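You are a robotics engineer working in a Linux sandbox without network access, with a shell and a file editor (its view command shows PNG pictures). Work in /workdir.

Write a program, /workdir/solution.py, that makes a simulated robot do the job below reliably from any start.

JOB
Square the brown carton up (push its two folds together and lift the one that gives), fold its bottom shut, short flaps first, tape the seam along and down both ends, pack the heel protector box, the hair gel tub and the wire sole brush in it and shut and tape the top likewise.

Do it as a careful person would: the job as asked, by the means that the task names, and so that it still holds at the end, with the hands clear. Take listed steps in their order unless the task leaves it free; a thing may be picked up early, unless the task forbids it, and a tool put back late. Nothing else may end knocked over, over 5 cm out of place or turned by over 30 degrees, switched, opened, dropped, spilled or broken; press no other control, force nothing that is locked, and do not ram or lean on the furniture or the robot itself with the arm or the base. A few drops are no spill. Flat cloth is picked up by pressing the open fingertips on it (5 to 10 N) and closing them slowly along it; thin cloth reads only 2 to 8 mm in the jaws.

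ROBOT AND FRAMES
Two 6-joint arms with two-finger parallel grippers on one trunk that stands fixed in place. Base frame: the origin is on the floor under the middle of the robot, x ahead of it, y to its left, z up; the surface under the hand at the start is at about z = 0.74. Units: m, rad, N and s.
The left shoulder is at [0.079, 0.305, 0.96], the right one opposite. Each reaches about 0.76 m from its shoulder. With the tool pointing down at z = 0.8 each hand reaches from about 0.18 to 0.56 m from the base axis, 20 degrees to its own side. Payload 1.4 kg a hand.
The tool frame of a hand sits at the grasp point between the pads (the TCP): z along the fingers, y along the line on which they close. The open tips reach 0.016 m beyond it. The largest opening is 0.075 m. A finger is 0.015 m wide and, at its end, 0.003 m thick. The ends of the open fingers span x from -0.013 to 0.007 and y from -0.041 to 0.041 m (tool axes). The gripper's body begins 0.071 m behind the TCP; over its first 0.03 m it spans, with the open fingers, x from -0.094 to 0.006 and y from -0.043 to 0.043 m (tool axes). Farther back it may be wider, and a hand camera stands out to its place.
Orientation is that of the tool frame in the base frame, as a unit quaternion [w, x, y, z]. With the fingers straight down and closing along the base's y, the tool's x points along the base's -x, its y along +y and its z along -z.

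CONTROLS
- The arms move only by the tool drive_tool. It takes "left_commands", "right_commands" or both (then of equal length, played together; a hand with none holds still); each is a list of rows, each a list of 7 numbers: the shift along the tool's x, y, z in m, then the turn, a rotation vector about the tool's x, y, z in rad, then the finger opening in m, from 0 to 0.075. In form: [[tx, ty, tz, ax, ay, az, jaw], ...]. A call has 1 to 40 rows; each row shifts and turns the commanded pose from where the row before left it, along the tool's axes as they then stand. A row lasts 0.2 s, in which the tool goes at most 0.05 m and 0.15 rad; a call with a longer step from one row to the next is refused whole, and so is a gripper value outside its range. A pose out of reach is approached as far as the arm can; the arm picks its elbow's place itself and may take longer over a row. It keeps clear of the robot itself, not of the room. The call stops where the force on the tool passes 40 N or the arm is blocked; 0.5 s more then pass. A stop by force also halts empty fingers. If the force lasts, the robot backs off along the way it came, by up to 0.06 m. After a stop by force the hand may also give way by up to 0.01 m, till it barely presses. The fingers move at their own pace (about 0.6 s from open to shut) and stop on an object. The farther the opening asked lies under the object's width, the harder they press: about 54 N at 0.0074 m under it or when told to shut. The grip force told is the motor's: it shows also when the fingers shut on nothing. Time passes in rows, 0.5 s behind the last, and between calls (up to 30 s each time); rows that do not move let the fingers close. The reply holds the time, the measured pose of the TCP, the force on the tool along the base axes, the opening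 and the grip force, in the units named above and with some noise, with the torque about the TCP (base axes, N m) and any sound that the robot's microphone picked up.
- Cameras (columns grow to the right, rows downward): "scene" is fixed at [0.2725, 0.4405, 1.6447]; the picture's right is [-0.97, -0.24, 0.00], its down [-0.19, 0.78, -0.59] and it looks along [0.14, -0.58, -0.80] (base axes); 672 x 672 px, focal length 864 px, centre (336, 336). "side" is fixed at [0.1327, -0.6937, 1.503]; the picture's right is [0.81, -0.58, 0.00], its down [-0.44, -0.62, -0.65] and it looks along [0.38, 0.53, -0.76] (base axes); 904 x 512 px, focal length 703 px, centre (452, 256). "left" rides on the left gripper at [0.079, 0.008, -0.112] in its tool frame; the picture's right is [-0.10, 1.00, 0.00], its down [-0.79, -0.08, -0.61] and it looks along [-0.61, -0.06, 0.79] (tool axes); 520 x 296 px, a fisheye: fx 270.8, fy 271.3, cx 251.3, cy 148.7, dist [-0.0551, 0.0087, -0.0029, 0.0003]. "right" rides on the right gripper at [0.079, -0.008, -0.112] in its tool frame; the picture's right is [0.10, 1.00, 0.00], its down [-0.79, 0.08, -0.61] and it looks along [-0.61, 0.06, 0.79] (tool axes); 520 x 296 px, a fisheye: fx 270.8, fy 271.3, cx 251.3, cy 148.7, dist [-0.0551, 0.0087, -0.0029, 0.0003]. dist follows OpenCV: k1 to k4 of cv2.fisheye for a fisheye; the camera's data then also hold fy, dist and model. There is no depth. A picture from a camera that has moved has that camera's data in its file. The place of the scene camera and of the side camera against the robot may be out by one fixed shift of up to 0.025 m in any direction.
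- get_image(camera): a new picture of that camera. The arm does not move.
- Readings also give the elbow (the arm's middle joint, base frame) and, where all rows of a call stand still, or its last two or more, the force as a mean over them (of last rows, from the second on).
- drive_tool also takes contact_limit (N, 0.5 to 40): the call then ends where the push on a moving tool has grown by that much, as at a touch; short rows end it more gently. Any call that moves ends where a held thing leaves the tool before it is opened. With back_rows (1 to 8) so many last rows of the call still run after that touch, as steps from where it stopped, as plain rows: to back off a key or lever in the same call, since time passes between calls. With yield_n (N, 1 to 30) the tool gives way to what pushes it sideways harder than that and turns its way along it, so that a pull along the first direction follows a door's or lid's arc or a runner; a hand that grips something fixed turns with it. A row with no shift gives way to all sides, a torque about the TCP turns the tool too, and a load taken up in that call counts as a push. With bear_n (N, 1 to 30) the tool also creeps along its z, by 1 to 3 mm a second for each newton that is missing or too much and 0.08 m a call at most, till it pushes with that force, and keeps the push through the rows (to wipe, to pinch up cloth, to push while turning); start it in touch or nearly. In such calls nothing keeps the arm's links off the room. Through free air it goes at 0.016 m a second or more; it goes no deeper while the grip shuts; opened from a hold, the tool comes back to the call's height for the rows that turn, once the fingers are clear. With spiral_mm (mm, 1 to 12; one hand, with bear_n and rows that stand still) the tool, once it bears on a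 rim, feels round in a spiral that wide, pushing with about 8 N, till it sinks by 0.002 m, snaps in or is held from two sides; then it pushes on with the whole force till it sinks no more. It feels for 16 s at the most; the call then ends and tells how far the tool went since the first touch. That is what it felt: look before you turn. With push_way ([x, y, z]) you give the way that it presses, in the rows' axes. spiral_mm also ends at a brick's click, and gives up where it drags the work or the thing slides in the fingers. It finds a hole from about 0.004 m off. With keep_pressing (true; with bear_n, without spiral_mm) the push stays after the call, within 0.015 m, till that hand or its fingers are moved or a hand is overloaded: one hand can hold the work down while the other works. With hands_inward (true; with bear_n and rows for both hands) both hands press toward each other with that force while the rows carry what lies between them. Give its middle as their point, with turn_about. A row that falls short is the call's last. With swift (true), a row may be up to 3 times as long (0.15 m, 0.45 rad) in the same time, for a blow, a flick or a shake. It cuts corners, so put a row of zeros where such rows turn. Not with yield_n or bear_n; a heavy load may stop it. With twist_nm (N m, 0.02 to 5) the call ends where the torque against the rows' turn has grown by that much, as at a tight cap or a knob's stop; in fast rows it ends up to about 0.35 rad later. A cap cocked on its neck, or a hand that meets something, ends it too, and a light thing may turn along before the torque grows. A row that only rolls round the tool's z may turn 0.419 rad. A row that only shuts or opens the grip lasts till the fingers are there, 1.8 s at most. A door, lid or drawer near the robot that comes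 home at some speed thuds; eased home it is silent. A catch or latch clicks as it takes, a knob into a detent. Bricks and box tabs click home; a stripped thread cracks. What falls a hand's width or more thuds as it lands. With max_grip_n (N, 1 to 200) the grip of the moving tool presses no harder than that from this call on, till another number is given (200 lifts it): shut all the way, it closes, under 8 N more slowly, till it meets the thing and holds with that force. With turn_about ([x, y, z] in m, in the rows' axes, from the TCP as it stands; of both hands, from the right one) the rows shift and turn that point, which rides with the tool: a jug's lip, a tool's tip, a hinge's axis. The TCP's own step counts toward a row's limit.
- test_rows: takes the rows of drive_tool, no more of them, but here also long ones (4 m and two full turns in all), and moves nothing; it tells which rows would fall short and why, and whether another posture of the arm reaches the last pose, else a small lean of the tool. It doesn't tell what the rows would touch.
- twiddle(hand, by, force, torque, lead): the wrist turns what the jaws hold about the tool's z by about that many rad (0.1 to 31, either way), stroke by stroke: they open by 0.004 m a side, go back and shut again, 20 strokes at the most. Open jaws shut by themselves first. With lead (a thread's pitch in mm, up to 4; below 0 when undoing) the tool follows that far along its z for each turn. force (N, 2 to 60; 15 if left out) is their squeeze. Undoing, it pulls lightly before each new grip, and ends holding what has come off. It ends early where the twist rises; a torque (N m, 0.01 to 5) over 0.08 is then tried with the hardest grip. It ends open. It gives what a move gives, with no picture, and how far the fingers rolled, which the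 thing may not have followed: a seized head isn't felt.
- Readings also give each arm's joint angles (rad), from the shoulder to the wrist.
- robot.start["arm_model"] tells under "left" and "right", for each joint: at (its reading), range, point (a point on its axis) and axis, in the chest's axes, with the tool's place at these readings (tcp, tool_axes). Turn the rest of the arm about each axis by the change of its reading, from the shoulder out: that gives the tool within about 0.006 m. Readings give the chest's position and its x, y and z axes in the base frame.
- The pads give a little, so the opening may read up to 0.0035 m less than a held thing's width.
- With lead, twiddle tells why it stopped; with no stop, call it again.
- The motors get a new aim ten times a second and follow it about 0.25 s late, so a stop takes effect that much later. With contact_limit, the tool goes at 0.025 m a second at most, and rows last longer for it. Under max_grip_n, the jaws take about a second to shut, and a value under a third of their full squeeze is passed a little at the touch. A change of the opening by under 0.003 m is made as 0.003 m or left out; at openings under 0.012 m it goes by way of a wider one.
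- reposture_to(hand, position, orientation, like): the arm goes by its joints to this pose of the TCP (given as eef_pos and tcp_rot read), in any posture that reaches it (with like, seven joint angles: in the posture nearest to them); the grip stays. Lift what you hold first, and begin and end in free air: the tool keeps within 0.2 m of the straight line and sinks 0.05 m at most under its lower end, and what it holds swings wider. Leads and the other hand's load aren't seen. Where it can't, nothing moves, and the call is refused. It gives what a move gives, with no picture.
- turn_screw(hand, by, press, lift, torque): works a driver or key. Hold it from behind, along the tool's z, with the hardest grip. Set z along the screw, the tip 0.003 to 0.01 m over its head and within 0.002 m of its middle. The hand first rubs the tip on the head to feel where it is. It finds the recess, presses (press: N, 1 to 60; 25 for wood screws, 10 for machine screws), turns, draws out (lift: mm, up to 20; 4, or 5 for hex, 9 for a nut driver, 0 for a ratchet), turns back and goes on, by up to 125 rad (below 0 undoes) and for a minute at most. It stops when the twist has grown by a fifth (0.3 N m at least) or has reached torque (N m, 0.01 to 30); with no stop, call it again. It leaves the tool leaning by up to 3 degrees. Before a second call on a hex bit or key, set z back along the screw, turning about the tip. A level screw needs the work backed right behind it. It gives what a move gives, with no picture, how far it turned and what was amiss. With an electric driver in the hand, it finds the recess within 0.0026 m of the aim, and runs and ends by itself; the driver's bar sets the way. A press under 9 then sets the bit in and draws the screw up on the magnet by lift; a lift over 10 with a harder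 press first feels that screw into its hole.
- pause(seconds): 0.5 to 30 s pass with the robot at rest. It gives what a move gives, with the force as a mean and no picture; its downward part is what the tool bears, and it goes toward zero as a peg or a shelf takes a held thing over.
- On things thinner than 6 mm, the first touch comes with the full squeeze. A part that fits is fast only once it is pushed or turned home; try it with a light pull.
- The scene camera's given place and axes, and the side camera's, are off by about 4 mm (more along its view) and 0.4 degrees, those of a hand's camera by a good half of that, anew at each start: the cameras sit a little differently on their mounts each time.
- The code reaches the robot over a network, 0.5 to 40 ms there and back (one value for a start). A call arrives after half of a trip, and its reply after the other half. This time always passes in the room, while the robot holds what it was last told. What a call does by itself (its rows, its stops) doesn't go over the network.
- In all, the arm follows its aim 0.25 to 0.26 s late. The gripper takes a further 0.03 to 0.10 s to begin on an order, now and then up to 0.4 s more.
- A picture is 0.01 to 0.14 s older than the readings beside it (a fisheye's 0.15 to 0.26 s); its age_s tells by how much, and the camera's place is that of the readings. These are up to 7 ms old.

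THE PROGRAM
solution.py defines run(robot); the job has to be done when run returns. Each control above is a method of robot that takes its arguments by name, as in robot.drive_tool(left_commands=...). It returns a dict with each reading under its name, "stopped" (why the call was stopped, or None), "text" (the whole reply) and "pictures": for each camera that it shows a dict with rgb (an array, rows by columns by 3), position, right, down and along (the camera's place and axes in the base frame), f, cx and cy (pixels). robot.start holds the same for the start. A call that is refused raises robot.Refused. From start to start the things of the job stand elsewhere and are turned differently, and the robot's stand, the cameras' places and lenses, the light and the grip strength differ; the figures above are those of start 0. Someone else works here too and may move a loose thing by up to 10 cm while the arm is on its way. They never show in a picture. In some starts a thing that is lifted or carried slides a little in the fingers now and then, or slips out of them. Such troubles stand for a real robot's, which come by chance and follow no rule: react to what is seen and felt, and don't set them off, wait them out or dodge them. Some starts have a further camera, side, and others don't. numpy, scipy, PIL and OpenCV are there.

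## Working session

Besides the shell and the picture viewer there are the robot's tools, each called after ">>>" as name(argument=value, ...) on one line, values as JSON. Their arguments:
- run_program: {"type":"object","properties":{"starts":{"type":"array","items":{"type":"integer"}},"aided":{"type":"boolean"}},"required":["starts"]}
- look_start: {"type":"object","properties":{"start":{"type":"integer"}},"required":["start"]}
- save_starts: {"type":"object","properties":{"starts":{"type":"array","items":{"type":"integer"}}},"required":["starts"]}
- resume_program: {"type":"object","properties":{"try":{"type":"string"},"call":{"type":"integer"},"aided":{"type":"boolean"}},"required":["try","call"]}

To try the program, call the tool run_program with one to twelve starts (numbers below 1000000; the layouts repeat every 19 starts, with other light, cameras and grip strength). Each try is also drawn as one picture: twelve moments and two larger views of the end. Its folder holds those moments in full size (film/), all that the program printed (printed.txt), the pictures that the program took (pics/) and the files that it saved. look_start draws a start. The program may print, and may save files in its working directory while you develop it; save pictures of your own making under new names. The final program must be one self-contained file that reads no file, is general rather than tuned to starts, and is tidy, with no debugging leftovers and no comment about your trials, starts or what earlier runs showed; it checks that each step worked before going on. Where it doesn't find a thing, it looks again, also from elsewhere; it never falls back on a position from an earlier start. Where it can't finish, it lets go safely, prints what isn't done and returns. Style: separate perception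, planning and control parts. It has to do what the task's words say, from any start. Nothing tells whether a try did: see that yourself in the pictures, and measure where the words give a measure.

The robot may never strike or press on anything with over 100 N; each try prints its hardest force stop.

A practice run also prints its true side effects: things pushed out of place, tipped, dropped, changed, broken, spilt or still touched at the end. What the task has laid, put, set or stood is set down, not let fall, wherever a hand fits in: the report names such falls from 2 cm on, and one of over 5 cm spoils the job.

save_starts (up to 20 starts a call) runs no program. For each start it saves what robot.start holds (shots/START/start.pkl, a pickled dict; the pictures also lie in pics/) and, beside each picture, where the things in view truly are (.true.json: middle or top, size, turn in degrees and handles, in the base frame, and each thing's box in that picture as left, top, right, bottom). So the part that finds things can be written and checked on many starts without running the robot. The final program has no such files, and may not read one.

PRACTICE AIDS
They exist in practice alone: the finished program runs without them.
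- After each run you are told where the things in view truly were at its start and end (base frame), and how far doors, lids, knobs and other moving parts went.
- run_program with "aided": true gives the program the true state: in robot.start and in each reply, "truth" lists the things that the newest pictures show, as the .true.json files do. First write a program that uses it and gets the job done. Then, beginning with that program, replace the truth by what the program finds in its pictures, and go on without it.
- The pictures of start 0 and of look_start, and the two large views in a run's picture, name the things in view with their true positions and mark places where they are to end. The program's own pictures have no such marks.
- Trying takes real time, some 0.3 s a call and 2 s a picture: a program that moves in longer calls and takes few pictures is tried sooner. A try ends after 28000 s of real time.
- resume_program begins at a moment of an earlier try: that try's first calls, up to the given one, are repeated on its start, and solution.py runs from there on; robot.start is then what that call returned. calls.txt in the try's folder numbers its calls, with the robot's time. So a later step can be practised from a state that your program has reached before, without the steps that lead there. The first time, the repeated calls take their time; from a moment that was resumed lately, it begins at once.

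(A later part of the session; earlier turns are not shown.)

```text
truly, at the start (base frame, m): brown carton middle [0.45, -0.177, 0.742], turned -119.0 degrees; heel protector box middle [0.491, 0.165, 0.764], turned 99.0 degrees; brown carton inside top [0.413, -0.157, 0.808], turned -119.0 degrees; hair gel tub middle [0.423, 0.093, 0.766], turned 96.0 degrees; wire sole brush middle [0.34, 0.125, 0.761], turned 93.0 degrees; brown carton back bottom flap middle [0.317, -0.252, 0.75], turned to 0.0 degrees (shut 90.0, open 0.0); brown carton right bottom flap middle [0.303, -0.285, 0.744], turned to -0.0 degrees (shut 90.0, open 0.0); brown carton back wall middle [0.388, -0.291, 0.75], turned to 178.0 degrees (shut 90.0, open 0.0); brown carton front bottom flap middle [0.379, -0.138, 0.742], turned to 0.0 degrees (shut 90.0, open 0.0); brown carton left bottom flap middle [0.399, -0.109, 0.748], turned to 0.0 degrees (shut 90.0, open 0.0); brown carton back top flap middle [0.46, -0.33, 0.75], turned to 0.0 degrees (shut 90.0, open 0.0); brown carton left wall middle [0.467, -0.147, 0.748], turned to 2.0 degrees (shut 90.0, open 0.0); brown carton front top flap middle [0.522, -0.216, 0.742], turned to 0.0 degrees (shut 90.0, open 0.0); brown carton left top flap middle [0.535, -0.184, 0.748], turned to 0.0 degrees (shut 90.0, open 0.0); red tape gun middle [0.467, -0.534, 0.769], turned 11.0 degrees; goods board middle [0.422, 0.133, 0.744], turned 96.0 degrees
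truly, at the end (base frame, m): brown carton middle [0.525, -0.176, 0.79], turned -54.0 degrees; red tape gun middle [0.468, -0.536, 0.769], turned 11.0 degrees; goods board middle [0.422, 0.133, 0.744], turned 96.0 degrees; brown carton back wall middle [0.417, -0.256, 0.79], turned to 90.3 degrees (shut 90.0, open 0.0); brown carton back top flap middle [0.444, -0.236, 0.838], turned to 90.0 degrees (shut 90.0, open 0.0); brown carton right top flap middle [0.512, -0.271, 0.834], turned to 89.7 degrees (shut 90.0, open 0.0); brown carton right wall middle [0.531, -0.298, 0.79], turned to 89.7 degrees (shut 90.0, open 0.0); brown carton front top flap middle [0.498, -0.196, 0.838], turned to 90.0 degrees (shut 90.0, open 0.0); brown carton left top flap middle [0.43, -0.161, 0.834], turned to 89.7 degrees (shut 90.0, open 0.0)
truly, parts that move: brown carton back bottom flap turns from 90 (shut) to 0 (open) degrees: 0 at the start, -19.8 to 90.4 on the way, 90 at the end; brown carton right bottom flap turns from 90 (shut) to 0 (open) degrees: -0 at the start, -3.7 to 101.6 on the way, 89.6 at the end; brown carton back wall turns from 90 (shut) to 0 (open) degrees: 178 at the start, 45 to 178 on the way, 90.3 at the end; brown carton front bottom flap turns from 90 (shut) to 0 (open) degrees: 0 at the start, -0.2 to 90.4 on the way, 89.8 at the end; brown carton left bottom flap turns from 90 (shut) to 0 (open) degrees: 0 at the start, -23.6 to 157.5 on the way, 89.6 at the end; brown carton back top flap turns from 90 (shut) to 0 (open) degrees: 0 at the start, -0.4 to 90.1 on the way, 90 at the end; brown carton left wall turns from 90 (shut) to 0 (open) degrees: 2 at the start, 2 to 135 on the way, 89.7 at the end; brown carton front top flap turns from 90 (shut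) to 0 (open) degrees: 0 at the start, -16.7 to 90.1 on the way, 90 at the end
LEFT []

start 124: the program ran to its end; ended at 989 s after 886 calls; force stops 0; side effects: none; picture: runs/119_start124/film.png
truly, at the start (base frame, m): brown carton middle [0.514, -0.263, 0.742], turned -95.0 degrees; heel protector box middle [0.371, 0.094, 0.764], turned -123.0 degrees; brown carton inside top [0.472, -0.259, 0.808], turned -95.0 degrees; hair gel tub middle [0.47, 0.103, 0.766], turned -126.0 degrees; wire sole brush middle [0.51, 0.024, 0.761], turned -129.0 degrees; brown carton left bottom flap middle [0.44, -0.221, 0.748], turned to 0.0 degrees (shut 90.0, open 0.0); brown carton front bottom flap middle [0.433, -0.256, 0.742], turned to 0.0 degrees (shut 90.0, open 0.0); brown carton back bottom flap middle [0.422, -0.385, 0.75], turned to 0.0 degrees (shut 90.0, open 0.0); brown carton left wall middle [0.517, -0.228, 0.748], turned to 2.0 degrees (shut 90.0, open 0.0); brown carton back wall middle [0.503, -0.393, 0.75], turned to 178.0 degrees (shut 90.0, open 0.0); brown carton left top flap middle [0.595, -0.235, 0.748], turned to 0.0 degrees (shut 90.0, open 0.0); brown carton front top flap middle [0.595, -0.271, 0.742], turned to 0.0 degrees (shut 90.0, open 0.0); brown carton back top flap middle [0.584, -0.4, 0.75], turned to 0.0 degrees (shut 90.0, open 0.0); goods board middle [0.444, 0.072, 0.744], turned -126.0 degrees
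truly, at the end (base frame, m): brown carton middle [0.526, -0.183, 0.79], turned -55.0 degrees; red tape gun middle [0.517, -0.658, 0.769], turned 6.0 degrees; brown carton back wall middle [0.417, -0.261, 0.79], turned to 90.3 degrees (shut 90.0, open 0.0); brown carton back top flap middle [0.444, -0.241, 0.838], turned to 90.0 degrees (shut 90.0, open 0.0); brown carton right top flap middle [0.511, -0.278, 0.834], turned to 89.6 degrees (shut 90.0, open 0.0); goods board middle [0.444, 0.072, 0.744], turned -126.0 degrees; brown carton right wall middle [0.53, -0.305, 0.79], turned to 89.7 degrees (shut 90.0, open 0.0); brown carton front top flap middle [0.499, -0.202, 0.838], turned to 90.0 degrees (shut 90.0, open 0.0); brown carton left top flap middle [0.432, -0.166, 0.834], turned to 89.6 degrees (shut 90.0, open 0.0)
truly, parts that move: brown carton left bottom flap turns from 90 (shut) to 0 (open) degrees: 0 at the start, -23.4 to 157.6 on the way, 89.6 at the end; brown carton front bottom flap turns from 90 (shut) to 0 (open) degrees: 0 at the start, -1.1 to 90.4 on the way, 89.9 at the end; brown carton back bottom flap turns from 90 (shut) to 0 (open) degrees: 0 at the start, -18.2 to 90.4 on the way, 90 at the end; brown carton left wall turns from 90 (shut) to 0 (open) degrees: 2 at the start, 2 to 135 on the way, 89.7 at the end; brown carton back wall turns from 90 (shut) to 0 (open) degrees: 178 at the start, 45 to 178 on the way, 90.3 at the end; brown carton left top flap turns from 90 (shut) to 0 (open) degrees: 0 at the start, -23.6 to 157.9 on the way, 89.6 at the end; brown carton front top flap turns from 90 (shut) to 0 (open) degrees: 0 at the start, -16.4 to 90 on the way, 90 at the end; brown carton back top flap turns from 90 (shut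) to 0 (open) degrees: 0 at the start, -0.5 to 90.1 on the way, 90 at the end
LEFT []

start 125: the program ran to its end; ended at 1032 s after 929 calls; force stops 0; side effects: none; picture: runs/119_start125/film.png
truly, at the start (base frame, m): brown carton middle [0.448, -0.204, 0.742], turned -82.0 degrees; heel protector box middle [0.532, 0.171, 0.764], turned 146.0 degrees; brown carton inside top [0.407, -0.21, 0.808], turned -82.0 degrees; hair gel tub middle [0.538, 0.072, 0.766], turned 143.0 degrees; wire sole brush middle [0.459, 0.034, 0.761], turned 140.0 degrees; brown carton left bottom flap middle [0.367, -0.18, 0.748], turned to 0.0 degrees (shut 90.0, open 0.0); brown carton front bottom flap middle [0.368, -0.215, 0.742], turned to 0.0 degrees (shut 90.0, open 0.0); brown carton left wall middle [0.443, -0.169, 0.748], turned to 2.0 degrees (shut 90.0, open 0.0); brown carton back bottom flap middle [0.386, -0.344, 0.75], turned to 0.0 degrees (shut 90.0, open 0.0); brown carton back wall middle [0.466, -0.333, 0.75], turned to 178.0 degrees (shut 90.0, open 0.0); brown carton left top flap middle [0.52, -0.158, 0.748], turned to 0.0 degrees (shut 90.0, open 0.0); brown carton front top flap middle [0.529, -0.193, 0.742], turned to 0.0 degrees (shut 90.0, open 0.0); brown carton back top flap middle [0.547, -0.321, 0.75], turned to 0.0 degrees (shut 90.0, open 0.0); goods board middle [0.508, 0.099, 0.744], turned 143.0 degrees
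truly, at the end (base frame, m): brown carton middle [0.528, -0.189, 0.79], turned -54.0 degrees; red tape gun middle [0.511, -0.567, 0.769], turned -23.0 degrees; brown carton back wall middle [0.42, -0.268, 0.79], turned to 90.2 degrees (shut 90.0, open 0.0); brown carton back top flap middle [0.447, -0.249, 0.838], turned to 89.7 degrees (shut 90.0, open 0.0); goods board middle [0.511, 0.103, 0.744], turned 143.0 degrees; brown carton right wall middle [0.534, -0.311, 0.79], turned to 89.8 degrees (shut 90.0, open 0.0); brown carton front top flap middle [0.501, -0.209, 0.838], turned to 89.7 degrees (shut 90.0, open 0.0); brown carton left top flap middle [0.434, -0.173, 0.834], turned to 89.6 degrees (shut 90.0, open 0.0)
truly, parts that move: brown carton left bottom flap turns from 90 (shut) to 0 (open) degrees: 0 at the start, -23 to 158.6 on the way, 89.6 at the end; brown carton front bottom flap turns from 90 (shut) to 0 (open) degrees: 0 at the start, -0.1 to 90.4 on the way, 89.9 at the end; brown carton left wall turns from 90 (shut) to 0 (open) degrees: 2 at the start, 2 to 135 on the way, 89.8 at the end; brown carton back bottom flap turns from 90 (shut) to 0 (open) degrees: 0 at the start, -22.4 to 90.4 on the way, 90 at the end; brown carton back wall turns from 90 (shut) to 0 (open) degrees: 178 at the start, 45 to 178 on the way, 90.2 at the end; brown carton left top flap turns from 90 (shut) to 0 (open) degrees: 0 at the start, -24.6 to 159.3 on the way, 89.6 at the end; brown carton front top flap turns from 90 (shut) to 0 (open) degrees: 0 at the start, -14.3 to 89.7 on the way, 89.7 at the end; brown carton back top flap turns from 90 (shut) to 0 (open) degrees: 0 at the start, -0.8 to 89.9 on the way, 89.7 at the end
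LEFT []

start 126: the program ran to its end; ended at 1098 s after 979 calls; force stops 2, the hardest at 40 N; side effects: none; picture: runs/119_start126/film.png
truly, at the start (base frame, m): brown carton middle [0.475, -0.248, 0.742], turned -103.0 degrees; heel protector box middle [0.478, 0.128, 0.764], turned 171.0 degrees; brown carton inside top [0.434, -0.239, 0.808], turned -103.0 degrees; hair gel tub middle [0.526, 0.041, 0.766], turned 168.0 degrees; wire sole brush middle [0.47, -0.028, 0.761], turned 165.0 degrees; brown carton front bottom flap middle [0.396, -0.23, 0.742], turned to 0.0 degrees (shut 90.0, open 0.0); brown carton left bottom flap middle [0.408, -0.196, 0.748], turned to 0.0 degrees (shut 90.0, open 0.0); brown carton back bottom flap middle [0.366, -0.356, 0.75], turned to 0.0 degrees (shut 90.0, open 0.0); brown carton left wall middle [0.483, -0.214, 0.748], turned to 2.0 degrees (shut 90.0, open 0.0); brown carton right bottom flap middle [0.361, -0.391, 0.744], turned to -0.0 degrees (shut 90.0, open 0.0); brown carton back wall middle [0.445, -0.375, 0.75], turned to 178.0 degrees (shut 90.0, open 0.0); brown carton right wall middle [0.437, -0.409, 0.744], turned to 2.0 degrees (shut 90.0, open 0.0); brown carton left top flap middle [0.558, -0.232, 0.748], turned to 0.0 degrees (shut 90.0, open 0.0); brown carton front top flap middle [0.554, -0.267, 0.742], turned to 0.0 degrees (shut 90.0, open 0.0); brown carton back top flap middle [0.524, -0.394, 0.75], turned to 0.0 degrees (shut 90.0, open 0.0); brown carton right top flap middle [0.512, -0.427, 0.744], turned to -0.0 degrees (shut 90.0, open 0.0)
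truly, at the end (base frame, m): brown carton middle [0.527, -0.188, 0.79], turned -53.0 degrees; brown carton back wall middle [0.42, -0.268, 0.79], turned to 90.3 degrees (shut 90.0, open 0.0); brown carton back top flap middle [0.447, -0.248, 0.838], turned to 89.5 degrees (shut 90.0, open 0.0); red tape gun middle [0.577, -0.597, 0.769], turned 7.0 degrees; brown carton right wall middle [0.534, -0.31, 0.79], turned to 89.7 degrees (shut 90.0, open 0.0); goods board middle [0.489, 0.06, 0.744], turned 167.0 degrees; brown carton front top flap middle [0.5, -0.208, 0.838], turned to 89.5 degrees (shut 90.0, open 0.0); brown carton left top flap middle [0.432, -0.173, 0.834], turned to 89.6 degrees (shut 90.0, open 0.0)
truly, parts that move: brown carton front bottom flap turns from 90 (shut) to 0 (open) degrees: 0 at the start, -0.7 to 90.4 on the way, 89.8 at the end; brown carton left bottom flap turns from 90 (shut) to 0 (open) degrees: 0 at the start, -23.7 to 157 on the way, 89.6 at the end; brown carton back bottom flap turns from 90 (shut) to 0 (open) degrees: 0 at the start, -19.2 to 90.4 on the way, 90 at the end; brown carton left wall turns from 90 (shut) to 0 (open) degrees: 2 at the start, 2 to 135 on the way, 89.7 at the end; brown carton right bottom flap turns from 90 (shut) to 0 (open) degrees: -0 at the start, -2.1 to 104.6 on the way, 89.6 at the end; brown carton back wall turns from 90 (shut) to 0 (open) degrees: 178 at the start, 45 to 178 on the way, 90.3 at the end; brown carton right wall turns from 90 (shut) to 0 (open) degrees: 2 at the start, 2 to 135 on the way, 89.7 at the end; brown carton left top flap turns from 90 (shut) to 0 (open) degrees: 0 at the start, -24.3 to 155.1 on the way, 89.6 at the end
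LEFT []

start 127: the program ran to its end; ended at 1316 s after 1111 calls; force stops 1, the hardest at 40 N; side effects: carton right top is still touched; picture: runs/119_start127/film.png
truly, at the start (base frame, m): brown carton middle [0.476, -0.146, 0.742], turned -74.0 degrees; heel protector box middle [0.394, 0.05, 0.764], turned -67.0 degrees; brown carton inside top [0.436, -0.158, 0.808], turned -74.0 degrees; hair gel tub middle [0.442, 0.137, 0.766], turned -70.0 degrees; wire sole brush middle [0.53, 0.126, 0.761], turned -73.0 degrees; brown carton left bottom flap middle [0.392, -0.133, 0.748], turned to 0.0 degrees (shut 90.0, open 0.0); brown carton front bottom flap middle [0.398, -0.168, 0.742], turned to 0.0 degrees (shut 90.0, open 0.0); brown carton left wall middle [0.467, -0.112, 0.748], turned to 2.0 degrees (shut 90.0, open 0.0); brown carton back bottom flap middle [0.433, -0.293, 0.75], turned to 0.0 degrees (shut 90.0, open 0.0); brown carton right bottom flap middle [0.446, -0.326, 0.744], turned to -0.0 degrees (shut 90.0, open 0.0); brown carton back wall middle [0.511, -0.271, 0.75], turned to 178.0 degrees (shut 90.0, open 0.0); brown carton left top flap middle [0.541, -0.091, 0.748], turned to 0.0 degrees (shut 90.0, open 0.0); brown carton front top flap middle [0.555, -0.124, 0.742], turned to 0.0 degrees (shut 90.0, open 0.0); brown carton back top flap middle [0.59, -0.249, 0.75], turned to 0.0 degrees (shut 90.0, open 0.0); goods board middle [0.453, 0.098, 0.744], turned -70.0 degrees
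truly, at the end (base frame, m): brown carton middle [0.53, -0.143, 0.818], turned -45.0 degrees; heel protector box middle [0.434, -0.17, 0.775], turned -18.0 degrees; brown carton inside top [0.491, -0.199, 0.779], turned -45.0 degrees; hair gel tub middle [0.491, -0.193, 0.793], turned 135.0 degrees; wire sole brush middle [0.497, -0.147, 0.781], turned 134.0 degrees; brown carton right top flap middle [0.53, -0.237, 0.923], turned to 3.2 degrees (shut 90.0, open 0.0); brown carton left top flap middle [0.393, -0.098, 0.858], turned to -6.7 degrees (shut 90.0, open 0.0); brown carton left wall middle [0.412, -0.119, 0.786], turned to 92.4 degrees (shut 90.0, open 0.0); brown carton right wall middle [0.548, -0.257, 0.85], turned to 92.4 degrees (shut 90.0, open 0.0); brown carton left bottom flap middle [0.443, -0.153, 0.754], turned to 90.0 degrees (shut 90.0, open 0.0); brown carton back top flap middle [0.416, -0.211, 0.895], turned to 7.3 degrees (shut 90.0, open 0.0); brown carton front top flap middle [0.514, -0.123, 0.895], turned to -3.8 degrees (shut 90.0, open 0.0); brown carton back wall middle [0.43, -0.233, 0.818], turned to 87.6 degrees (shut 90.0, open 0.0); brown carton back bottom flap middle [0.464, -0.221, 0.772], turned to 90.4 degrees (shut 90.0, open 0.0); brown carton front bottom flap middle [0.516, -0.177, 0.773], turned to 89.7 degrees (shut 90.0, open 0.0); brown carton right bottom flap middle [0.536, -0.244, 0.798], turned to 90.0 degrees (shut 90.0, open 0.0)
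truly, parts that move: brown carton left bottom flap turns from 90 (shut) to 0 (open) degrees: 0 at the start, -23.9 to 158.7 on the way, 90 at the end; brown carton front bottom flap turns from 90 (shut) to 0 (open) degrees: 0 at the start, -2 to 90.4 on the way, 89.7 at the end; brown carton left wall turns from 90 (shut) to 0 (open) degrees: 2 at the start, 2 to 135 on the way, 92.4 at the end; brown carton back bottom flap turns from 90 (shut) to 0 (open) degrees: 0 at the start, -19.7 to 90.4 on the way, 90.4 at the end; brown carton right bottom flap turns from 90 (shut) to 0 (open) degrees: -0 at the start, -3.8 to 103.3 on the way, 90 at the end; brown carton back wall turns from 90 (shut) to 0 (open) degrees: 178 at the start, 45 to 178 on the way, 87.6 at the end; brown carton left top flap turns from 90 (shut) to 0 (open) degrees: 0 at the start, -50.8 to 2.8 on the way, -6.7 at the end; brown carton front top flap turns from 90 (shut) to 0 (open) degrees: 0 at the start, -13.4 to 1.5 on the way, -3.8 at the end
stopped at task 8

start 128: the program ran to its end; ended at 1545 s after 1393 calls; force stops 2, the hardest at 40 N; side effects: none; picture: runs/119_start128/film.png
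truly, at the start (base frame, m): brown carton middle [0.374, -0.094, 0.742], turned -74.0 degrees; heel protector box middle [0.385, 0.137, 0.764], turned 23.0 degrees; brown carton inside top [0.334, -0.106, 0.808], turned -74.0 degrees; hair gel tub middle [0.299, 0.186, 0.766], turned 20.0 degrees; wire sole brush middle [0.31, 0.274, 0.761], turned 17.0 degrees; goods board middle [0.337, 0.197, 0.744], turned 20.0 degrees; brown carton back bottom flap middle [0.333, -0.242, 0.75], turned to 0.0 degrees (shut 90.0, open 0.0); brown carton back wall middle [0.411, -0.219, 0.75], turned to 178.0 degrees (shut 90.0, open 0.0); brown carton front bottom flap middle [0.296, -0.117, 0.742], turned to 0.0 degrees (shut 90.0, open 0.0); brown carton left bottom flap middle [0.29, -0.082, 0.748], turned to 0.0 degrees (shut 90.0, open 0.0); brown carton left wall middle [0.364, -0.061, 0.748], turned to 2.0 degrees (shut 90.0, open 0.0); brown carton right bottom flap middle [0.346, -0.274, 0.744], turned to -0.0 degrees (shut 90.0, open 0.0); brown carton right wall middle [0.421, -0.253, 0.744], turned to 2.0 degrees (shut 90.0, open 0.0); brown carton back top flap middle [0.489, -0.196, 0.75], turned to 0.0 degrees (shut 90.0, open 0.0); brown carton front top flap middle [0.452, -0.072, 0.742], turned to 0.0 degrees (shut 90.0, open 0.0); brown carton left top flap middle [0.439, -0.039, 0.748], turned to 0.0 degrees (shut 90.0, open 0.0)
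truly, at the end (base frame, m): brown carton middle [0.541, -0.192, 0.79], turned -51.0 degrees; red tape gun middle [0.38, -0.403, 0.769], turned -22.0 degrees; goods board middle [0.337, 0.197, 0.744], turned 20.0 degrees; brown carton back wall middle [0.437, -0.276, 0.79], turned to 90.3 degrees (shut 90.0, open 0.0); brown carton back top flap middle [0.463, -0.255, 0.838], turned to 89.9 degrees (shut 90.0, open 0.0); brown carton right top flap middle [0.532, -0.288, 0.834], turned to 89.6 degrees (shut 90.0, open 0.0); brown carton right wall middle [0.552, -0.314, 0.79], turned to 89.7 degrees (shut 90.0, open 0.0); brown carton left top flap middle [0.446, -0.18, 0.834], turned to 89.6 degrees (shut 90.0, open 0.0); brown carton front top flap middle [0.515, -0.213, 0.838], turned to 90.0 degrees (shut 90.0, open 0.0)
truly, parts that move: brown carton back bottom flap turns from 90 (shut) to 0 (open) degrees: 0 at the start, -17.6 to 90.3 on the way, 90 at the end; brown carton back wall turns from 90 (shut) to 0 (open) degrees: 178 at the start, 45 to 178 on the way, 90.3 at the end; brown carton front bottom flap turns from 90 (shut) to 0 (open) degrees: 0 at the start, -0.6 to 90.4 on the way, 89.9 at the end; brown carton left bottom flap turns from 90 (shut) to 0 (open) degrees: 0 at the start, -22.7 to 158.2 on the way, 89.6 at the end; brown carton left wall turns from 90 (shut) to 0 (open) degrees: 2 at the start, 2 to 135 on the way, 89.7 at the end; brown carton right bottom flap turns from 90 (shut) to 0 (open) degrees: -0 at the start, -3.7 to 103 on the way, 89.6 at the end; brown carton right wall turns from 90 (shut) to 0 (open) degrees: 2 at the start, 2 to 135 on the way, 89.7 at the end; brown carton back top flap turns from 90 (shut) to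 0 (open) degrees: 0 at the start, -1.7 to 90.2 on the way, 89.9 at the end
LEFT []
```

```bash
cd /workdir; ls runs | tail -20; ls -la tmp/final_v2.py solution.py
```

```text
118_start105
118_start107
118_start109
118_start110
118_start111
118_start112
118_start113
118_start116
119_start117
119_start118
119_start119
119_start120
119_start121
119_start122
119_start123
119_start124
119_start125
119_start126
119_start127
119_start128
-rw-r--r-- 1 agent agent 174895 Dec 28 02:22 solution.py
-rw-r--r-- 1 agent agent 159380 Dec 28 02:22 tmp/final_v2.py
```

```bash
cd /workdir; cat src/d1_steps.py
```

```text
# =============================================================================
# The job, step by step
# =============================================================================

# Where both arms can do the work: x, y and yaw.
TIPPING_PLACE, LYING_PLACE = (0.46, -0.22, -70 * DEG), (0.45, -0.27, -100 * DEG)
GAUGES = (0.005, 0.008, 0.003)  # openings of the hand that lifts the fold, as they are tried
TAPE_TINT = 0.05  # tape is at least so much redder than the card
# Where the hand can take the gun as it must for taping, and where it can lay a flipped gun down well inside the table.
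GUN_PLACE, RIGHTING_PLACE = pose((0.39, -0.655, Gun.level), rot(Z * 24 * DEG)), pose((0.41, -0.58, Gun.level), rot(Z * 32 * DEG))


def first_plan(plans, excuse):
    """The first of some tuples that ends with a path."""
    plan = next((plan for plan in plans if plan[-1]), None)
    if plan is None:
        raise OutOfReach(excuse)
    return plan


class Job(Hands):
    def __init__(self, rig, eye):
        super().__init__(rig, eye)
        self.surveyed, self.torn, self.squeezes, self.sealed, self.places, self.stowed = False, False, 0, 0, {}, set()

    @property
    def place(self):
        """Where the open end of the carton is worked on."""
        if self.sealed not in self.places:
            self.change_place()
        return self.places[self.sealed][-1]

    def change_place(self):
        tried, blocks = self.places.setdefault(self.sealed, []), self.eye.blocks(but=[good.name for good in GOODS if self.sealed])
        tried.append(shutting_place(self.left, self.right, self.sealed, blocks, tried))
        DBG('place', I(tried[-1] * (1000, 1000, 1 / DEG)))

    def survey(self):
        """Find all things. Each hand looks at the carton first, which shows how its wrist truly stands."""
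        eye = self.eye
        self.park()
        eye.look((), ["carton"])
        for arm, name, beside in ((self.left, TUB.name, LOOKOUTS[1]), (self.right, "gun", LOOKOUTS[2])):
            for target, guess in (("carton", LOOKOUTS[0]), (name, beside)):
                self.view(arm, eye.frame(target)[:3, 3] if eye.knows(target) else vec(*guess, TABLE), eye.NAMES)
        for name in eye.NAMES:
            if name != "board" and not eye.sure(name):
                self.find(name)
        self.surveyed = True

    # ----- squaring the carton up

    def slide(self, place):
        """Drag the lying carton nearer to where a place shows it."""
        rig, blocks = self.rig, self.eye.blocks()
        goal, _ = first_plan(((goal, plan_slide(*rig.arms, self.carton, goal, blocks))
                              for goal in slides_toward(self.carton, place)), "the hands cannot drag the carton on")
        paths = self.reach("carton", lambda: plan_slide(*rig.arms, self.carton, goal, self.eye.blocks()), SHUT, SHUT)
        DBG('slide to', cs(goal))
        rig.follow(part(paths, 1, 3), speed=0.06)
        self.eye.expect(goal)
        rig.follow(part(paths, 3, 6), speed=0.08)
        rig.creep(part(paths, 6, 7), most=8)
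        for arm in rig.arms:
            arm.trim = np.zeros(6)
        rig.follow(part(paths, 7), speed=0.08)
        self.inspect(goal, self.right)
        SHOW('slid')

    def squeeze(self, gauge):
        """Push the two folds together, lift the one that gives, and bend the sleeve over till it stays square."""
        left, right, rig = self.left, self.right, self.rig
        paths = self.reach("carton", lambda: plan_squeeze(left, right, self.carton, self.eye.blocks(), gauge), SHUT, gauge)
        sheet, u = self.carton, self.carton.frame[:3, 0]
        for i in range(1, 11):
            rig.follow(part(paths, i, i + 1), speed=0.06)
        if math.dist(apply(left.pose, TIP), apply(right.pose, TIP)) > math.dist(apply(left.aim, TIP), apply(right.aim, TIP)) + 0.012:
            rig.follow({arm: [arm.pose, path[0]] for arm, path in paths.items()}, speed=0.06)
            self.squeezes += 1
            raise Trouble("no fold gives")
        self.eye.expect(Carton.lying(*sheet.foot, 5 * DEG))
        for i in range(11, 15):
            rig.follow(part(paths, i, i + 1), speed=0.06)
        rig.move(right, paths[right][15])
        rig.move(left, left.aim, shifted(paths[left][0][0], Z * 0.03 - u * 0.06), speed=0.1)
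        for stage in paths[right][16:-2]:
            rig.move(right, stage, speed=0.06)
        rig.grip(right, 0.02)  # the fold may have caught between the fingers
        rig.move(right, *paths[right][-2:], speed=0.08)
        self.inspect(self.carton, right)
        SHOW('squared')

    def square_up(self):
        arms, blocks = self.rig.arms, self.eye.blocks()
        place = squaring_place(*arms, self.carton, blocks)
        if self.carton.flat and (amiss(self.carton.frame, place.frame) > 0.04 or not plan_squeeze(*arms, self.carton, blocks, 0.005)):
            self.slide(place)
        else:
            self.squeeze(GAUGES[self.squeezes % len(GAUGES)])

    # ----- moving the carton

    def carry(self, x, y, yaw):
        """Take the carton by a long flap and stand it at a place or near to that, or else push it to where that can be done."""
        rig, blocks = self.rig, self.eye.blocks()
        if not self.carton.upright:
            self.eye.expect(self.carton.on_near_wall())
        goals = [self.carton.standing(x + ahead, y + aside, yaw + turn * DEG)
                 for turn in (0, -12, 12, -25) for ahead, aside in ((0, 0), (0.03, 0), (0, -0.03))]
        arm, goal = next(((arm, goal) for goal in goals for arm in rig.arms
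                          if plan_carry(arm, self.carton, goal.frame, blocks, self.waiting(arm))), (None, None))
        if arm is None:
            if self.carton.upright:
                return self.nudge(goals[0])
            return (self.slide if self.carton.taped else self.nudge)(Carton.lying(*LYING_PLACE))
        DBG('carry', arm.side, cs(goal), arm.note)
        self.park(rig.other(arm))
        path = self.reach("carton", lambda: {arm: plan_carry(arm, self.carton, goal.frame, blocks, self.waiting(arm))}, PINCH_JAW)[arm]
        rig.move(arm, *path[1:3], speed=0.06)
        self.pinch(arm)
        rig.move(arm, path[3], speed=0.08, spin=0.4)
        self.eye.expect(goal)
        rig.settle(arm, 1)
        rig.move(arm, *path[4:-2], speed=0.1, spin=0.5)
        rig.settle(arm)
        rig.move(arm, path[-2], speed=0.05)
        rig.grip(arm, 0.03)
        rig.move(arm, path[-1], speed=0.08)
        self.inspect(goal, arm)
        SHOW('carried')

    def nudge(self, goal):
        """Push the carton nearer to where a goal shows it."""
        rig, blocks = self.rig, self.eye.blocks()
        arm, push, _ = first_plan(((arm, push, plan_nudge(arm, self.carton, *push, blocks, self.waiting(arm)))
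                                   for push in pushes_toward(self.carton, goal.frame) for arm in rig.arms), "no hand can push the carton on")
        DBG('nudge', arm.side, push, cs(pushed(self.carton, *push)))
        self.park(rig.other(arm))
        path = self.reach("carton", lambda: {arm: plan_nudge(arm, self.carton, *push, blocks, self.waiting(arm))}, SHUT)[arm]
        rig.move(arm, *path[1:], speed=0.05)
        self.inspect(pushed(self.carton, *push), arm)
        SHOW('nudged')

    def in_place(self, step):
        """Do a step at the open end of the standing carton, or else bring the carton to where that can be done."""
        if not self.carton.upright:
            return self.carry(*self.place)
        self.eye.expect(self.carton.facing(self.place[2]))
        try:
            step()
        except OutOfReach as trouble:
            WHERE(trouble)
            self.let_go()
            if amiss(self.carton.frame, self.carton.standing(*self.place).frame) < 0.012:
                print("The carton has to stand elsewhere:", trouble)
                self.change_place()
            if self.carton.flaps[1].max() < 25 * DEG:
                self.carry(*self.place)
            else:
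                self.nudge(self.carton.standing(*self.place))

    def tip_over(self):
        """Lay the carton, which stands with its taped end up, on its far side, or else push it to where that can be done."""
        rig, blocks = self.rig, self.eye.blocks()
        goals = [self.carton.moved(Carton.lying(x, y, yaw * DEG).flipped().frame)
                 for yaw in (-100, -90) for x in (0.44, 0.42) for y in (-0.22, -0.26)]
        goal = next((goal for goal in goals if plan_clasp(*rig.arms, self.carton, goal.frame, blocks)), None)
        if goal is None:
            return self.nudge(self.carton.standing(*TIPPING_PLACE))
        self.park(self.left)
        DBG('clasp', cs(goal), self.left.note, self.right.note)
        paths = self.reach("carton", lambda: plan_clasp(*rig.arms, self.carton, goal.frame, blocks), OPEN, OPEN)
        rig.follow(part(paths, 1, 3), speed=0.08)
        for i in range(3, 13):
            rig.follow(part(paths, i, i + 1), speed=0.06, spin=0.4)
        self.eye.expect(goal)
        rig.follow(part(paths, 13), speed=0.06)
        self.inspect(goal, self.right)
        SHOW('tipped')

    def turn_over(self):
        taped_end_first = self.carton if 1 in self.carton.taped else self.carton.flipped()
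        if taped_end_first.frame[2, 2] > 0.7:
            self.eye.expect(taped_end_first.facing(TIPPING_PLACE[2]))
            return self.tip_over()
        self.eye.expect(taped_end_first.flipped())
        if not self.carton.upright:
            self.carry(*self.place)

    # ----- the flaps

    def work_in(self, arm, path, steady):
        """Fold a short flap along a path while the other hand keeps to its stage.

        Where the flap's corner jams on a long flap the hand eases off, and the sleeve then slips square.
        """
        rig = self.rig
        for before, stage in zip(path, path[1:]):
            way = unit(stage[0][:3, 3] - before[0][:3, 3])
            for _ in range(5):
                stopped = rig.creep({arm: [stage], rig.other(arm): [steady]}, most=13, tries=3, near=0.009)
                if not stopped and arm.lag @ way < 0.013:
                    break
                SHOW('jam')
                arm.trim = np.zeros(6)
                rig.move(arm, shifted(arm.aim, -arm.lag - unit(arm.lag + 1e-6 * Z) * 0.006), speed=0.08)
            else:
                raise Trouble("a short flap jams")

    def brace(self):
        """Bring the sleeve to its place with both hands and leave it square in the right one. Returns the rest of that hand's path."""
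        left, right, rig, goal = self.left, self.right, self.rig, self.carton.standing(*self.place)
        paths = self.reach("carton", lambda: plan_roomy_brace(left, right, self.carton, goal.frame, self.eye.blocks()), PINCH_JAW, 0.03)
        rig.follow(part(paths, 1, 3), speed=0.06)
        self.pinch(left, right)
        SHOW('both')
        rig.follow(part(paths, 3, 4), speed=0.06, spin=0.4)
        rig.creep(part(paths, 4, 5), most=5, near=0.003, tries=2)
        SHOW('sheared')
        rig.creep(part(paths, 5, 6), most=5, near=0.003, tries=2)
        SHOW('square')
        rig.follow(part(paths, 6, 9), speed=0.06, spin=0.4)
        SHOW('turned')
        rig.grip(left, PINCH_JAW)
        left.trim = np.zeros(6)
        rig.move(left, paths[left][9], speed=0.1)
        self.glance(goal.sheared(goal.frame, 3 * DEG).folded({RIGHT: BRACING}))
        SHOW('braced')
        return paths[right][8:]

    def crease_left_flap(self):
        """Bend the left flap so far over that it stays down, while the right hand keeps the sleeve square."""
        left, right, rig = self.left, self.right, self.rig
        brace = self.brace()
        crease = plan_crease(left, self.carton, LEFT, self.eye.blocks(), *(right.claim([stage], 0.004) for stage in brace[:2]))
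        self.approach({left: crease}, CREASE_JAW)
        rig.move(left, crease[1], speed=0.1)
        self.work_in(left, crease[1:8], brace[0])
        right.trim = np.zeros(6)
        rig.move(right, brace[1], speed=0.08, spin=0.5)
        rig.creep({left: crease[8:10]}, most=12, near=0.008)
        rig.grip(left, 0.023)
        SHOW('pinched %.4f' % left.width)
        rig.grip(left, 0.052)
        left.trim = np.zeros(6)
        rig.move(left, crease[10], speed=0.15)
        rig.move(right, brace[2], speed=0.08, spin=0.5)
        rig.grip(right, 0.03)
        rig.move(right, brace[3], speed=0.08)
        self.inspect(self.carton.folded({LEFT: 85 * DEG, RIGHT: 15 * DEG}), left)
        SHOW('creased')

    def take_long_flap(self, side):
        left, rig = self.left, self.rig
        self.park(self.right)
        roll = self.reach("carton", lambda: {left: plan_roll(left, self.carton, side, self.eye.blocks())}, 0.036)[left]
        rig.move(left, roll[1], speed=0.08)
        self.pinch(left)
        rig.move(left, roll[2], spin=0.5)
        return roll

    def roll_long_flap(self, side, roll):
        left, rig = self.left, self.rig
        left.trim = np.zeros(6)
        self.eye.expect(self.carton.folded({side: SPRUNG}))
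        rig.move(left, *roll[3:8], roll[7], roll[7], *roll[8:10], speed=0.1, spin=0.5)
        rig.grip(left, 0.016)
        rig.move(left, roll[10], speed=0.08)

    def fold_right_flap(self):
        """Fold the right flap in and keep it down with the near flap."""
        left, right, rig = self.left, self.right, self.rig
        roll = self.take_long_flap(NEAR)
        self.glance(self.carton.folded({NEAR: 0}))
        tuck = plan_tuck(right, self.carton, self.eye.blocks(), left.claim(), left.claim(roll[3:], 0.016))
        self.approach({right: tuck}, SHUT)
        rig.move(right, tuck[1], speed=0.1)
        self.work_in(right, tuck[1:9], roll[2])
        self.eye.expect(self.carton.folded({RIGHT: 85 * DEG}))
        self.roll_long_flap(NEAR, roll)
        right.trim = np.zeros(6)
        rig.move(right, tuck[-1], speed=0.12)
        self.inspect(self.carton, left)
        SHOW('trapped')

    def fold_long_flap(self, side):
        self.roll_long_flap(side, self.take_long_flap(side))
        self.inspect(self.carton, self.left)
        SHOW('rolled')

    def shut(self):
        """Do what is next at the open end of the standing carton."""
        for name in filter(self.eye.packed, [good.name for good in GOODS]):
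            self.eye.forget(name)
        if 1 in self.carton.taped and self.tape_is_on() and not self.torn:
            self.sealed += 1
            return
        angles = self.carton.flaps[1] / DEG
        if angles[LEFT] < 70 and angles[NEAR] < 20:
            self.crease_left_flap()
        elif angles[RIGHT] < 62:
            self.fold_right_flap()
        elif min(angles[NEAR], angles[FAR]) < 29:
            self.fold_long_flap(NEAR if angles[NEAR] < 29 else FAR)
        else:
            self.tape()

    # ----- the tape

    def room_for_gun(self):
        return around(self.eye.blocks(but=("gun",)), self.carton, claim=self.waiting(self.right))

    def plan_gun(self, grips, goal=None):
        frame = self.eye.frame("gun")
        return plan_transfer(self.right, grips, frame, frame if goal is None else goal, self.room_for_gun(), OPEN, 15 * np.abs(grips[:, 2, 1]))

    def gun_at(self, place):
        return self.eye.knows("gun") and self.eye.kind("gun") is Gun and amiss(self.eye.frame("gun"), place) < 0.04

    def move_gun(self, goal):
        if not self.eye.knows("gun") or self.eye.lost("gun"):
            self.find("gun")
        if self.eye.kind("gun") is FlippedGun:
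            return self.right_gun()
        self.put(self.right, self.take(self.right, Gun, lambda: self.plan_gun(Gun.CARRYING, goal))[3:])

    def right_gun(self):
        """Lay the flipped gun on its side plate again."""
        right, rig = self.right, self.rig

        def plan(goal):
            return plan_righting(right, self.eye.frame("gun"), goal, self.room_for_gun())

        goal, _ = first_plan(((goal, plan(goal)) for goal in (self.homes["gun"], RIGHTING_PLACE)), "the hand cannot turn the gun over")
        path = self.take(right, FlippedGun, partial(plan, goal))
        rig.move(right, *path[3:-4], speed=0.08)
        rig.grip(right, SHUT, max_grip_n=FULL_GRIP)
        self.loads[right] = Load(Gun, hanging_hold(right.pose, self.loads[right].hold), path[-4:-1])
        self.bear(right)
        self.approach({right: path[-1:]}, None)
        rig.move(right, path[-2], speed=0.06)
        rig.grip(right, SHUT, max_grip_n=FlippedGun.squeeze)
        self.put(right)
        self.find("gun")

    def clamp(self):
        """Hold both long flaps down with the left hand. Flaps that tape holds already do not push back, so it has to press them."""
        left, rig, taped = self.left, self.rig, 1 in self.carton.taped
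        path = self.reach("carton", lambda: {left: plan_clamp(left, self.carton, self.eye.blocks())}, OPEN)[left]
        for stage, (_, jaw) in zip(path[1:], CLAMPING[1:]):
            rig.creep({left: [stage]}, most=22, jaws={left: [OPEN if taped else jaw]}, near=0.004, tries=2, strain=LIGHT_STRAIN)
        firmly = (path[-1][0], -Z * (12 if taped else 4))
        rig.move(left, firmly, firmly, firmly, firmly if taped else path[-1], strain=LIGHT_STRAIN)
        self.glance(self.carton.folded(dict.fromkeys(range(4), 90 * DEG)))
        SHOW('clamp')
        if not self.carton.shut:
            raise Trouble("the long flaps are not held down")

    def plan_steady(self, least):
        path = plan_taping(self.carton, self.loads[self.right].hold, OVER[-1:] + DOWN + CUTTING[:-1])
        return plan_steady(self.left, self.carton.with_tape(), self.eye.blocks(), self.right.claim(path, Gun.girth), least)

    def draw_gun(self, moments):
        """Lead the roller through some moments, and correct the hold by where the last of them was felt."""
        right, load = self.right, self.bear(self.right)
        right.point = apply(load.hold, Gun.ROLLER)
        for stage in plan_taping(self.carton, load.hold, moments):
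            self.rig.creep({right: [stage]}, most=10, tries=2, speed=0.05)
        if right.push.any():
            way = unit(right.push)
            short = way * (way @ (apply(right.aim, right.point) - apply(right.pose, right.point)))
            DBG('felt', I(short, 1000))
            if abs(short[2]) > 0.018:
                raise Trouble("the roller has missed the carton")
            load.hold = inverse(right.pose) @ shifted(right.pose @ load.hold, short)

    def cut_tape(self):
        """Tip the gun till its blade is heard to cut."""
        right, load = self.right, self.bear(self.right)
        right.point = apply(load.hold, Gun.ROLLER)
        for stage in plan_taping(self.carton, load.hold, CUTTING):
            if self.rig.sounds[-1:] != ["snap"]:
                self.rig.creep({right: [stage]}, tries=1, speed=0.05)
        if self.rig.sounds[-1:] != ["snap"]:
            raise Trouble("the tape is not cut")

    def tape(self):
        """Run the gun up one end, along the seam and down the other end. The left hand holds the carton at both ends."""
        left, right, rig = self.left, self.right, self.rig
        if not self.eye.knows("gun") or self.eye.lost("gun") or self.eye.kind("gun") is not Gun or not self.plan_gun(Gun.TAPING):
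            return self.move_gun(GUN_PLACE)
        if (math.dist(self.carton.frame[:2, 3], self.place[:2]) > 0.09 or not can_tape(right, self.carton, inverse(Gun.TAPING[0]))
                or not plan_clamp(left, self.carton, self.eye.blocks())):
            raise OutOfReach("the carton cannot be taped where it stands")
        self.take(right, Gun, lambda: self.plan_gun(Gun.TAPING))
        if not self.plan_steady(0.008):
            raise OutOfReach("the left hand has no room beside the gun")
        self.clamp()
        self.approach({right: plan_taping(self.carton, self.bear(right).hold, STICKING)}, None)
        self.bear(right, look=True)
        self.torn = True
        self.draw_gun(STICKING)
        rig.sounds = []
        self.draw_gun(UP_AND_ON)
        left.trim, u = np.zeros(6), self.carton.frame[:3, 0]
        rig.move(left, shifted(left.pose, Z * 0.03 - u * 0.03), shifted(left.pose, Z * 0.06 - u * 0.1), speed=0.1)
        self.park(left)
        self.draw_gun(ALONG)
        self.glance(self.carton.with_tape())
        self.draw_gun(OVER)
        steady = self.approach({left: self.plan_steady(-0.004)}, SHUT)[left]
        rig.creep({left: steady[1:]}, tries=2, strain=LIGHT_STRAIN)
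        self.draw_gun(DOWN[:-1])
        self.torn = "snap" in rig.sounds
        self.draw_gun(DOWN[-1:])
        self.cut_tape()
        right.trim = left.trim = np.zeros(6)
        rig.move(right, shifted(right.aim, -u * 0.03), speed=0.06)
        rig.move(left, steady[0], speed=0.1)
        self.park(left)
        self.put(right)
        SHOW('taped')

    def tape_is_on(self):
        """Whether the tape is seen to lie along the seam and down both ends."""
        self.inspect(self.carton, self.right)
        tints = [self.eye.tint(frame) for frame in self.carton.way_of_tape()]
        if any(tint < TAPE_TINT for tint in tints[:3] if tint is not None):
            DBG('tints', tints)
            self.inspect(self.carton.without_tape(), self.left)
            return False
        for leg, arm in zip((-2, -1), self.rig.arms):
            frame = self.carton.way_of_tape()[leg]
            if (tints[leg] or 0) < TAPE_TINT:
                self.view(arm, frame[:3, 3], wall=frame[:3, 2])
                tints[leg] = self.eye.tint(self.carton.way_of_tape()[leg])
        DBG('tints', [t and round(float(t), 2) for t in tints])
        return all(tint >= TAPE_TINT for tint in tints if tint is not None)

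    # ----- the goods

    def packed(self, name):
        return self.eye.packed(name) and (name in self.stowed or self.eye.seen(name))

    def plan_fetch(self, good):
        space = around(self.eye.blocks(but=(good.name, "board")), self.carton, claim=self.waiting(self.right), floors=[self.eye.board])
        return plan_fetch(self.right, good, self.eye.frame(good.name), space)

    def relay(self, good):
        """Put a good down where the right hand can take it as it has to, or else draw it to where that can be done."""
        eye = self.eye

        def plan(giver):
            return plan_relay(giver, self.right, good, eye.frame(good.name), eye.board, eye.blocks(but=(good.name, "board")), self.carton)

        arm = next(filter(plan, self.rig.arms), None)
        if arm is None:
            return self.rake(good)
        self.put(arm, self.take(arm, good, partial(plan, arm))[3:])
        DBG('relayed', good.name, I(eye.frame(good.name)[:3, 3], 1000))

    def rake(self, good):
        eye, rig = self.eye, self.rig

        def plan(arm):
            return plan_rake(arm, good, eye.frame(good.name), eye.blocks(but=(good.name, "board")), eye.board, self.carton)

        arm, _ = first_plan(((arm, plan(arm)) for arm in rig.arms), "no hand reaches the " + good.name)
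        self.park(rig.other(arm))
        path = self.reach(good.name, lambda: {arm: plan(arm)}, RAKING_JAW)[arm]
        rig.move(arm, path[1], speed=0.06)
        rig.settle(arm)
        rig.move(arm, *path[2:], speed=0.04)
        eye.set_down(good, shifted(eye.frame(good.name), unit(path[2][0][:3, 3] - path[1][0][:3, 3]) * 0.05))
        self.find(good.name, arm)
        DBG('raked', good.name, I(eye.frame(good.name)[:3, 3], 1000), yaw_of(eye.frame(good.name)) / DEG)

    def find_good(self, name):
        """Look for a good on the table and, if it was last by the carton and is not clearly seen, for a glimpse of it in there."""
        by_carton = math.dist(self.eye.whereabouts(name)[:2], self.carton.frame[:2, 3]) < 0.17
        if not self.search(name) and by_carton:
            self.view(self.right, self.carton.frame[:3, 3])
            if self.eye.glimpse(name):
                self.stowed.add(name)

    def stow(self, good):
        """Lower the good in the right hand to its slot in the carton, till it is borne."""
        right, rig = self.right, self.rig
        stow = self.reach("carton", lambda: {right: plan_stow(right, self.carton, good)}, None)[right]
        self.bear(right, look=True)
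        rig.creep({right: stow[1:4]}, most=6, tries=2, near=0.003)
        for stage in stow[4:]:
            rig.move(right, stage, speed=0.05)
            if right.lag[2] < -0.007 or "leant" in rig.reply["text"]:
                rig.move(right, shifted(right.aim, -Z * min(0, right.lag[2] + 0.002)))
                break
        DBG('release', I(apply(inverse(self.carton.frame), apply(right.pose, TIP)), 1000), I(right.lag, 1000))
        self.release(right, right.width + 0.014)
        self.stowed.add(good.name)
        rig.move(right, *stow[3::-1], speed=0.08)
        right.trim = np.zeros(6)

    def pack(self, name):
        if not self.eye.knows(name) or self.eye.lost(name) or self.eye.packed(name):
            return self.find_good(name)
        good = self.eye.kind(name)
        if not plan_stow(self.right, self.carton, good):
            raise OutOfReach("the hand does not get into the carton")
        if not self.plan_fetch(good):
            return self.relay(good)
        self.take(self.right, good, lambda: self.plan_fetch(good))
        self.stow(good)
        self.inspect(self.carton, self.right)
        GOOD(good)

    # ----- the whole

    def tasks(self):
        """Each part of the job: its words, the test of whether it is done, the step that brings it on, and how often at most."""
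        yield "finding the things", lambda: self.surveyed, self.survey, 2
        yield "laying the tape gun ready", partial(self.gun_at, GUN_PLACE), partial(self.move_gun, GUN_PLACE), 4
        yield "squaring the carton up", lambda: abs(self.carton.skew) < 25 * DEG, self.square_up, 12
        yield "shutting and taping the bottom", lambda: self.sealed == 1, partial(self.in_place, self.shut), 16
        yield "turning the carton over", lambda: -1 in self.carton.taped and self.carton.frame[2, 2] > 0.7, self.turn_over, 12
        for good in GOODS:
            yield "packing the " + good.name, partial(self.packed, good.name), partial(self.in_place, partial(self.pack, good.name)), 10
        yield "shutting and taping the top", lambda: self.sealed == 2, partial(self.in_place, self.shut), 16
        yield "putting the tape gun back", lambda: self.gun_at(self.homes["gun"]), lambda: self.move_gun(self.homes["gun"]), 3

    def do(self):
        """Work through the job and leave the hands clear. Returns the words of the parts that are not done."""
        left_over = list(self.tasks())
        del left_over[:SKIP()]
        while left_over and self.achieve(*left_over[0][1:]):
            print("Done:", left_over.pop(0)[0])
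            PASSED()
        try:
            self.let_go()
        except Exception as trouble:
            print("The hands could not be parked:", trouble)
        return [task[0] for task in left_over]
```

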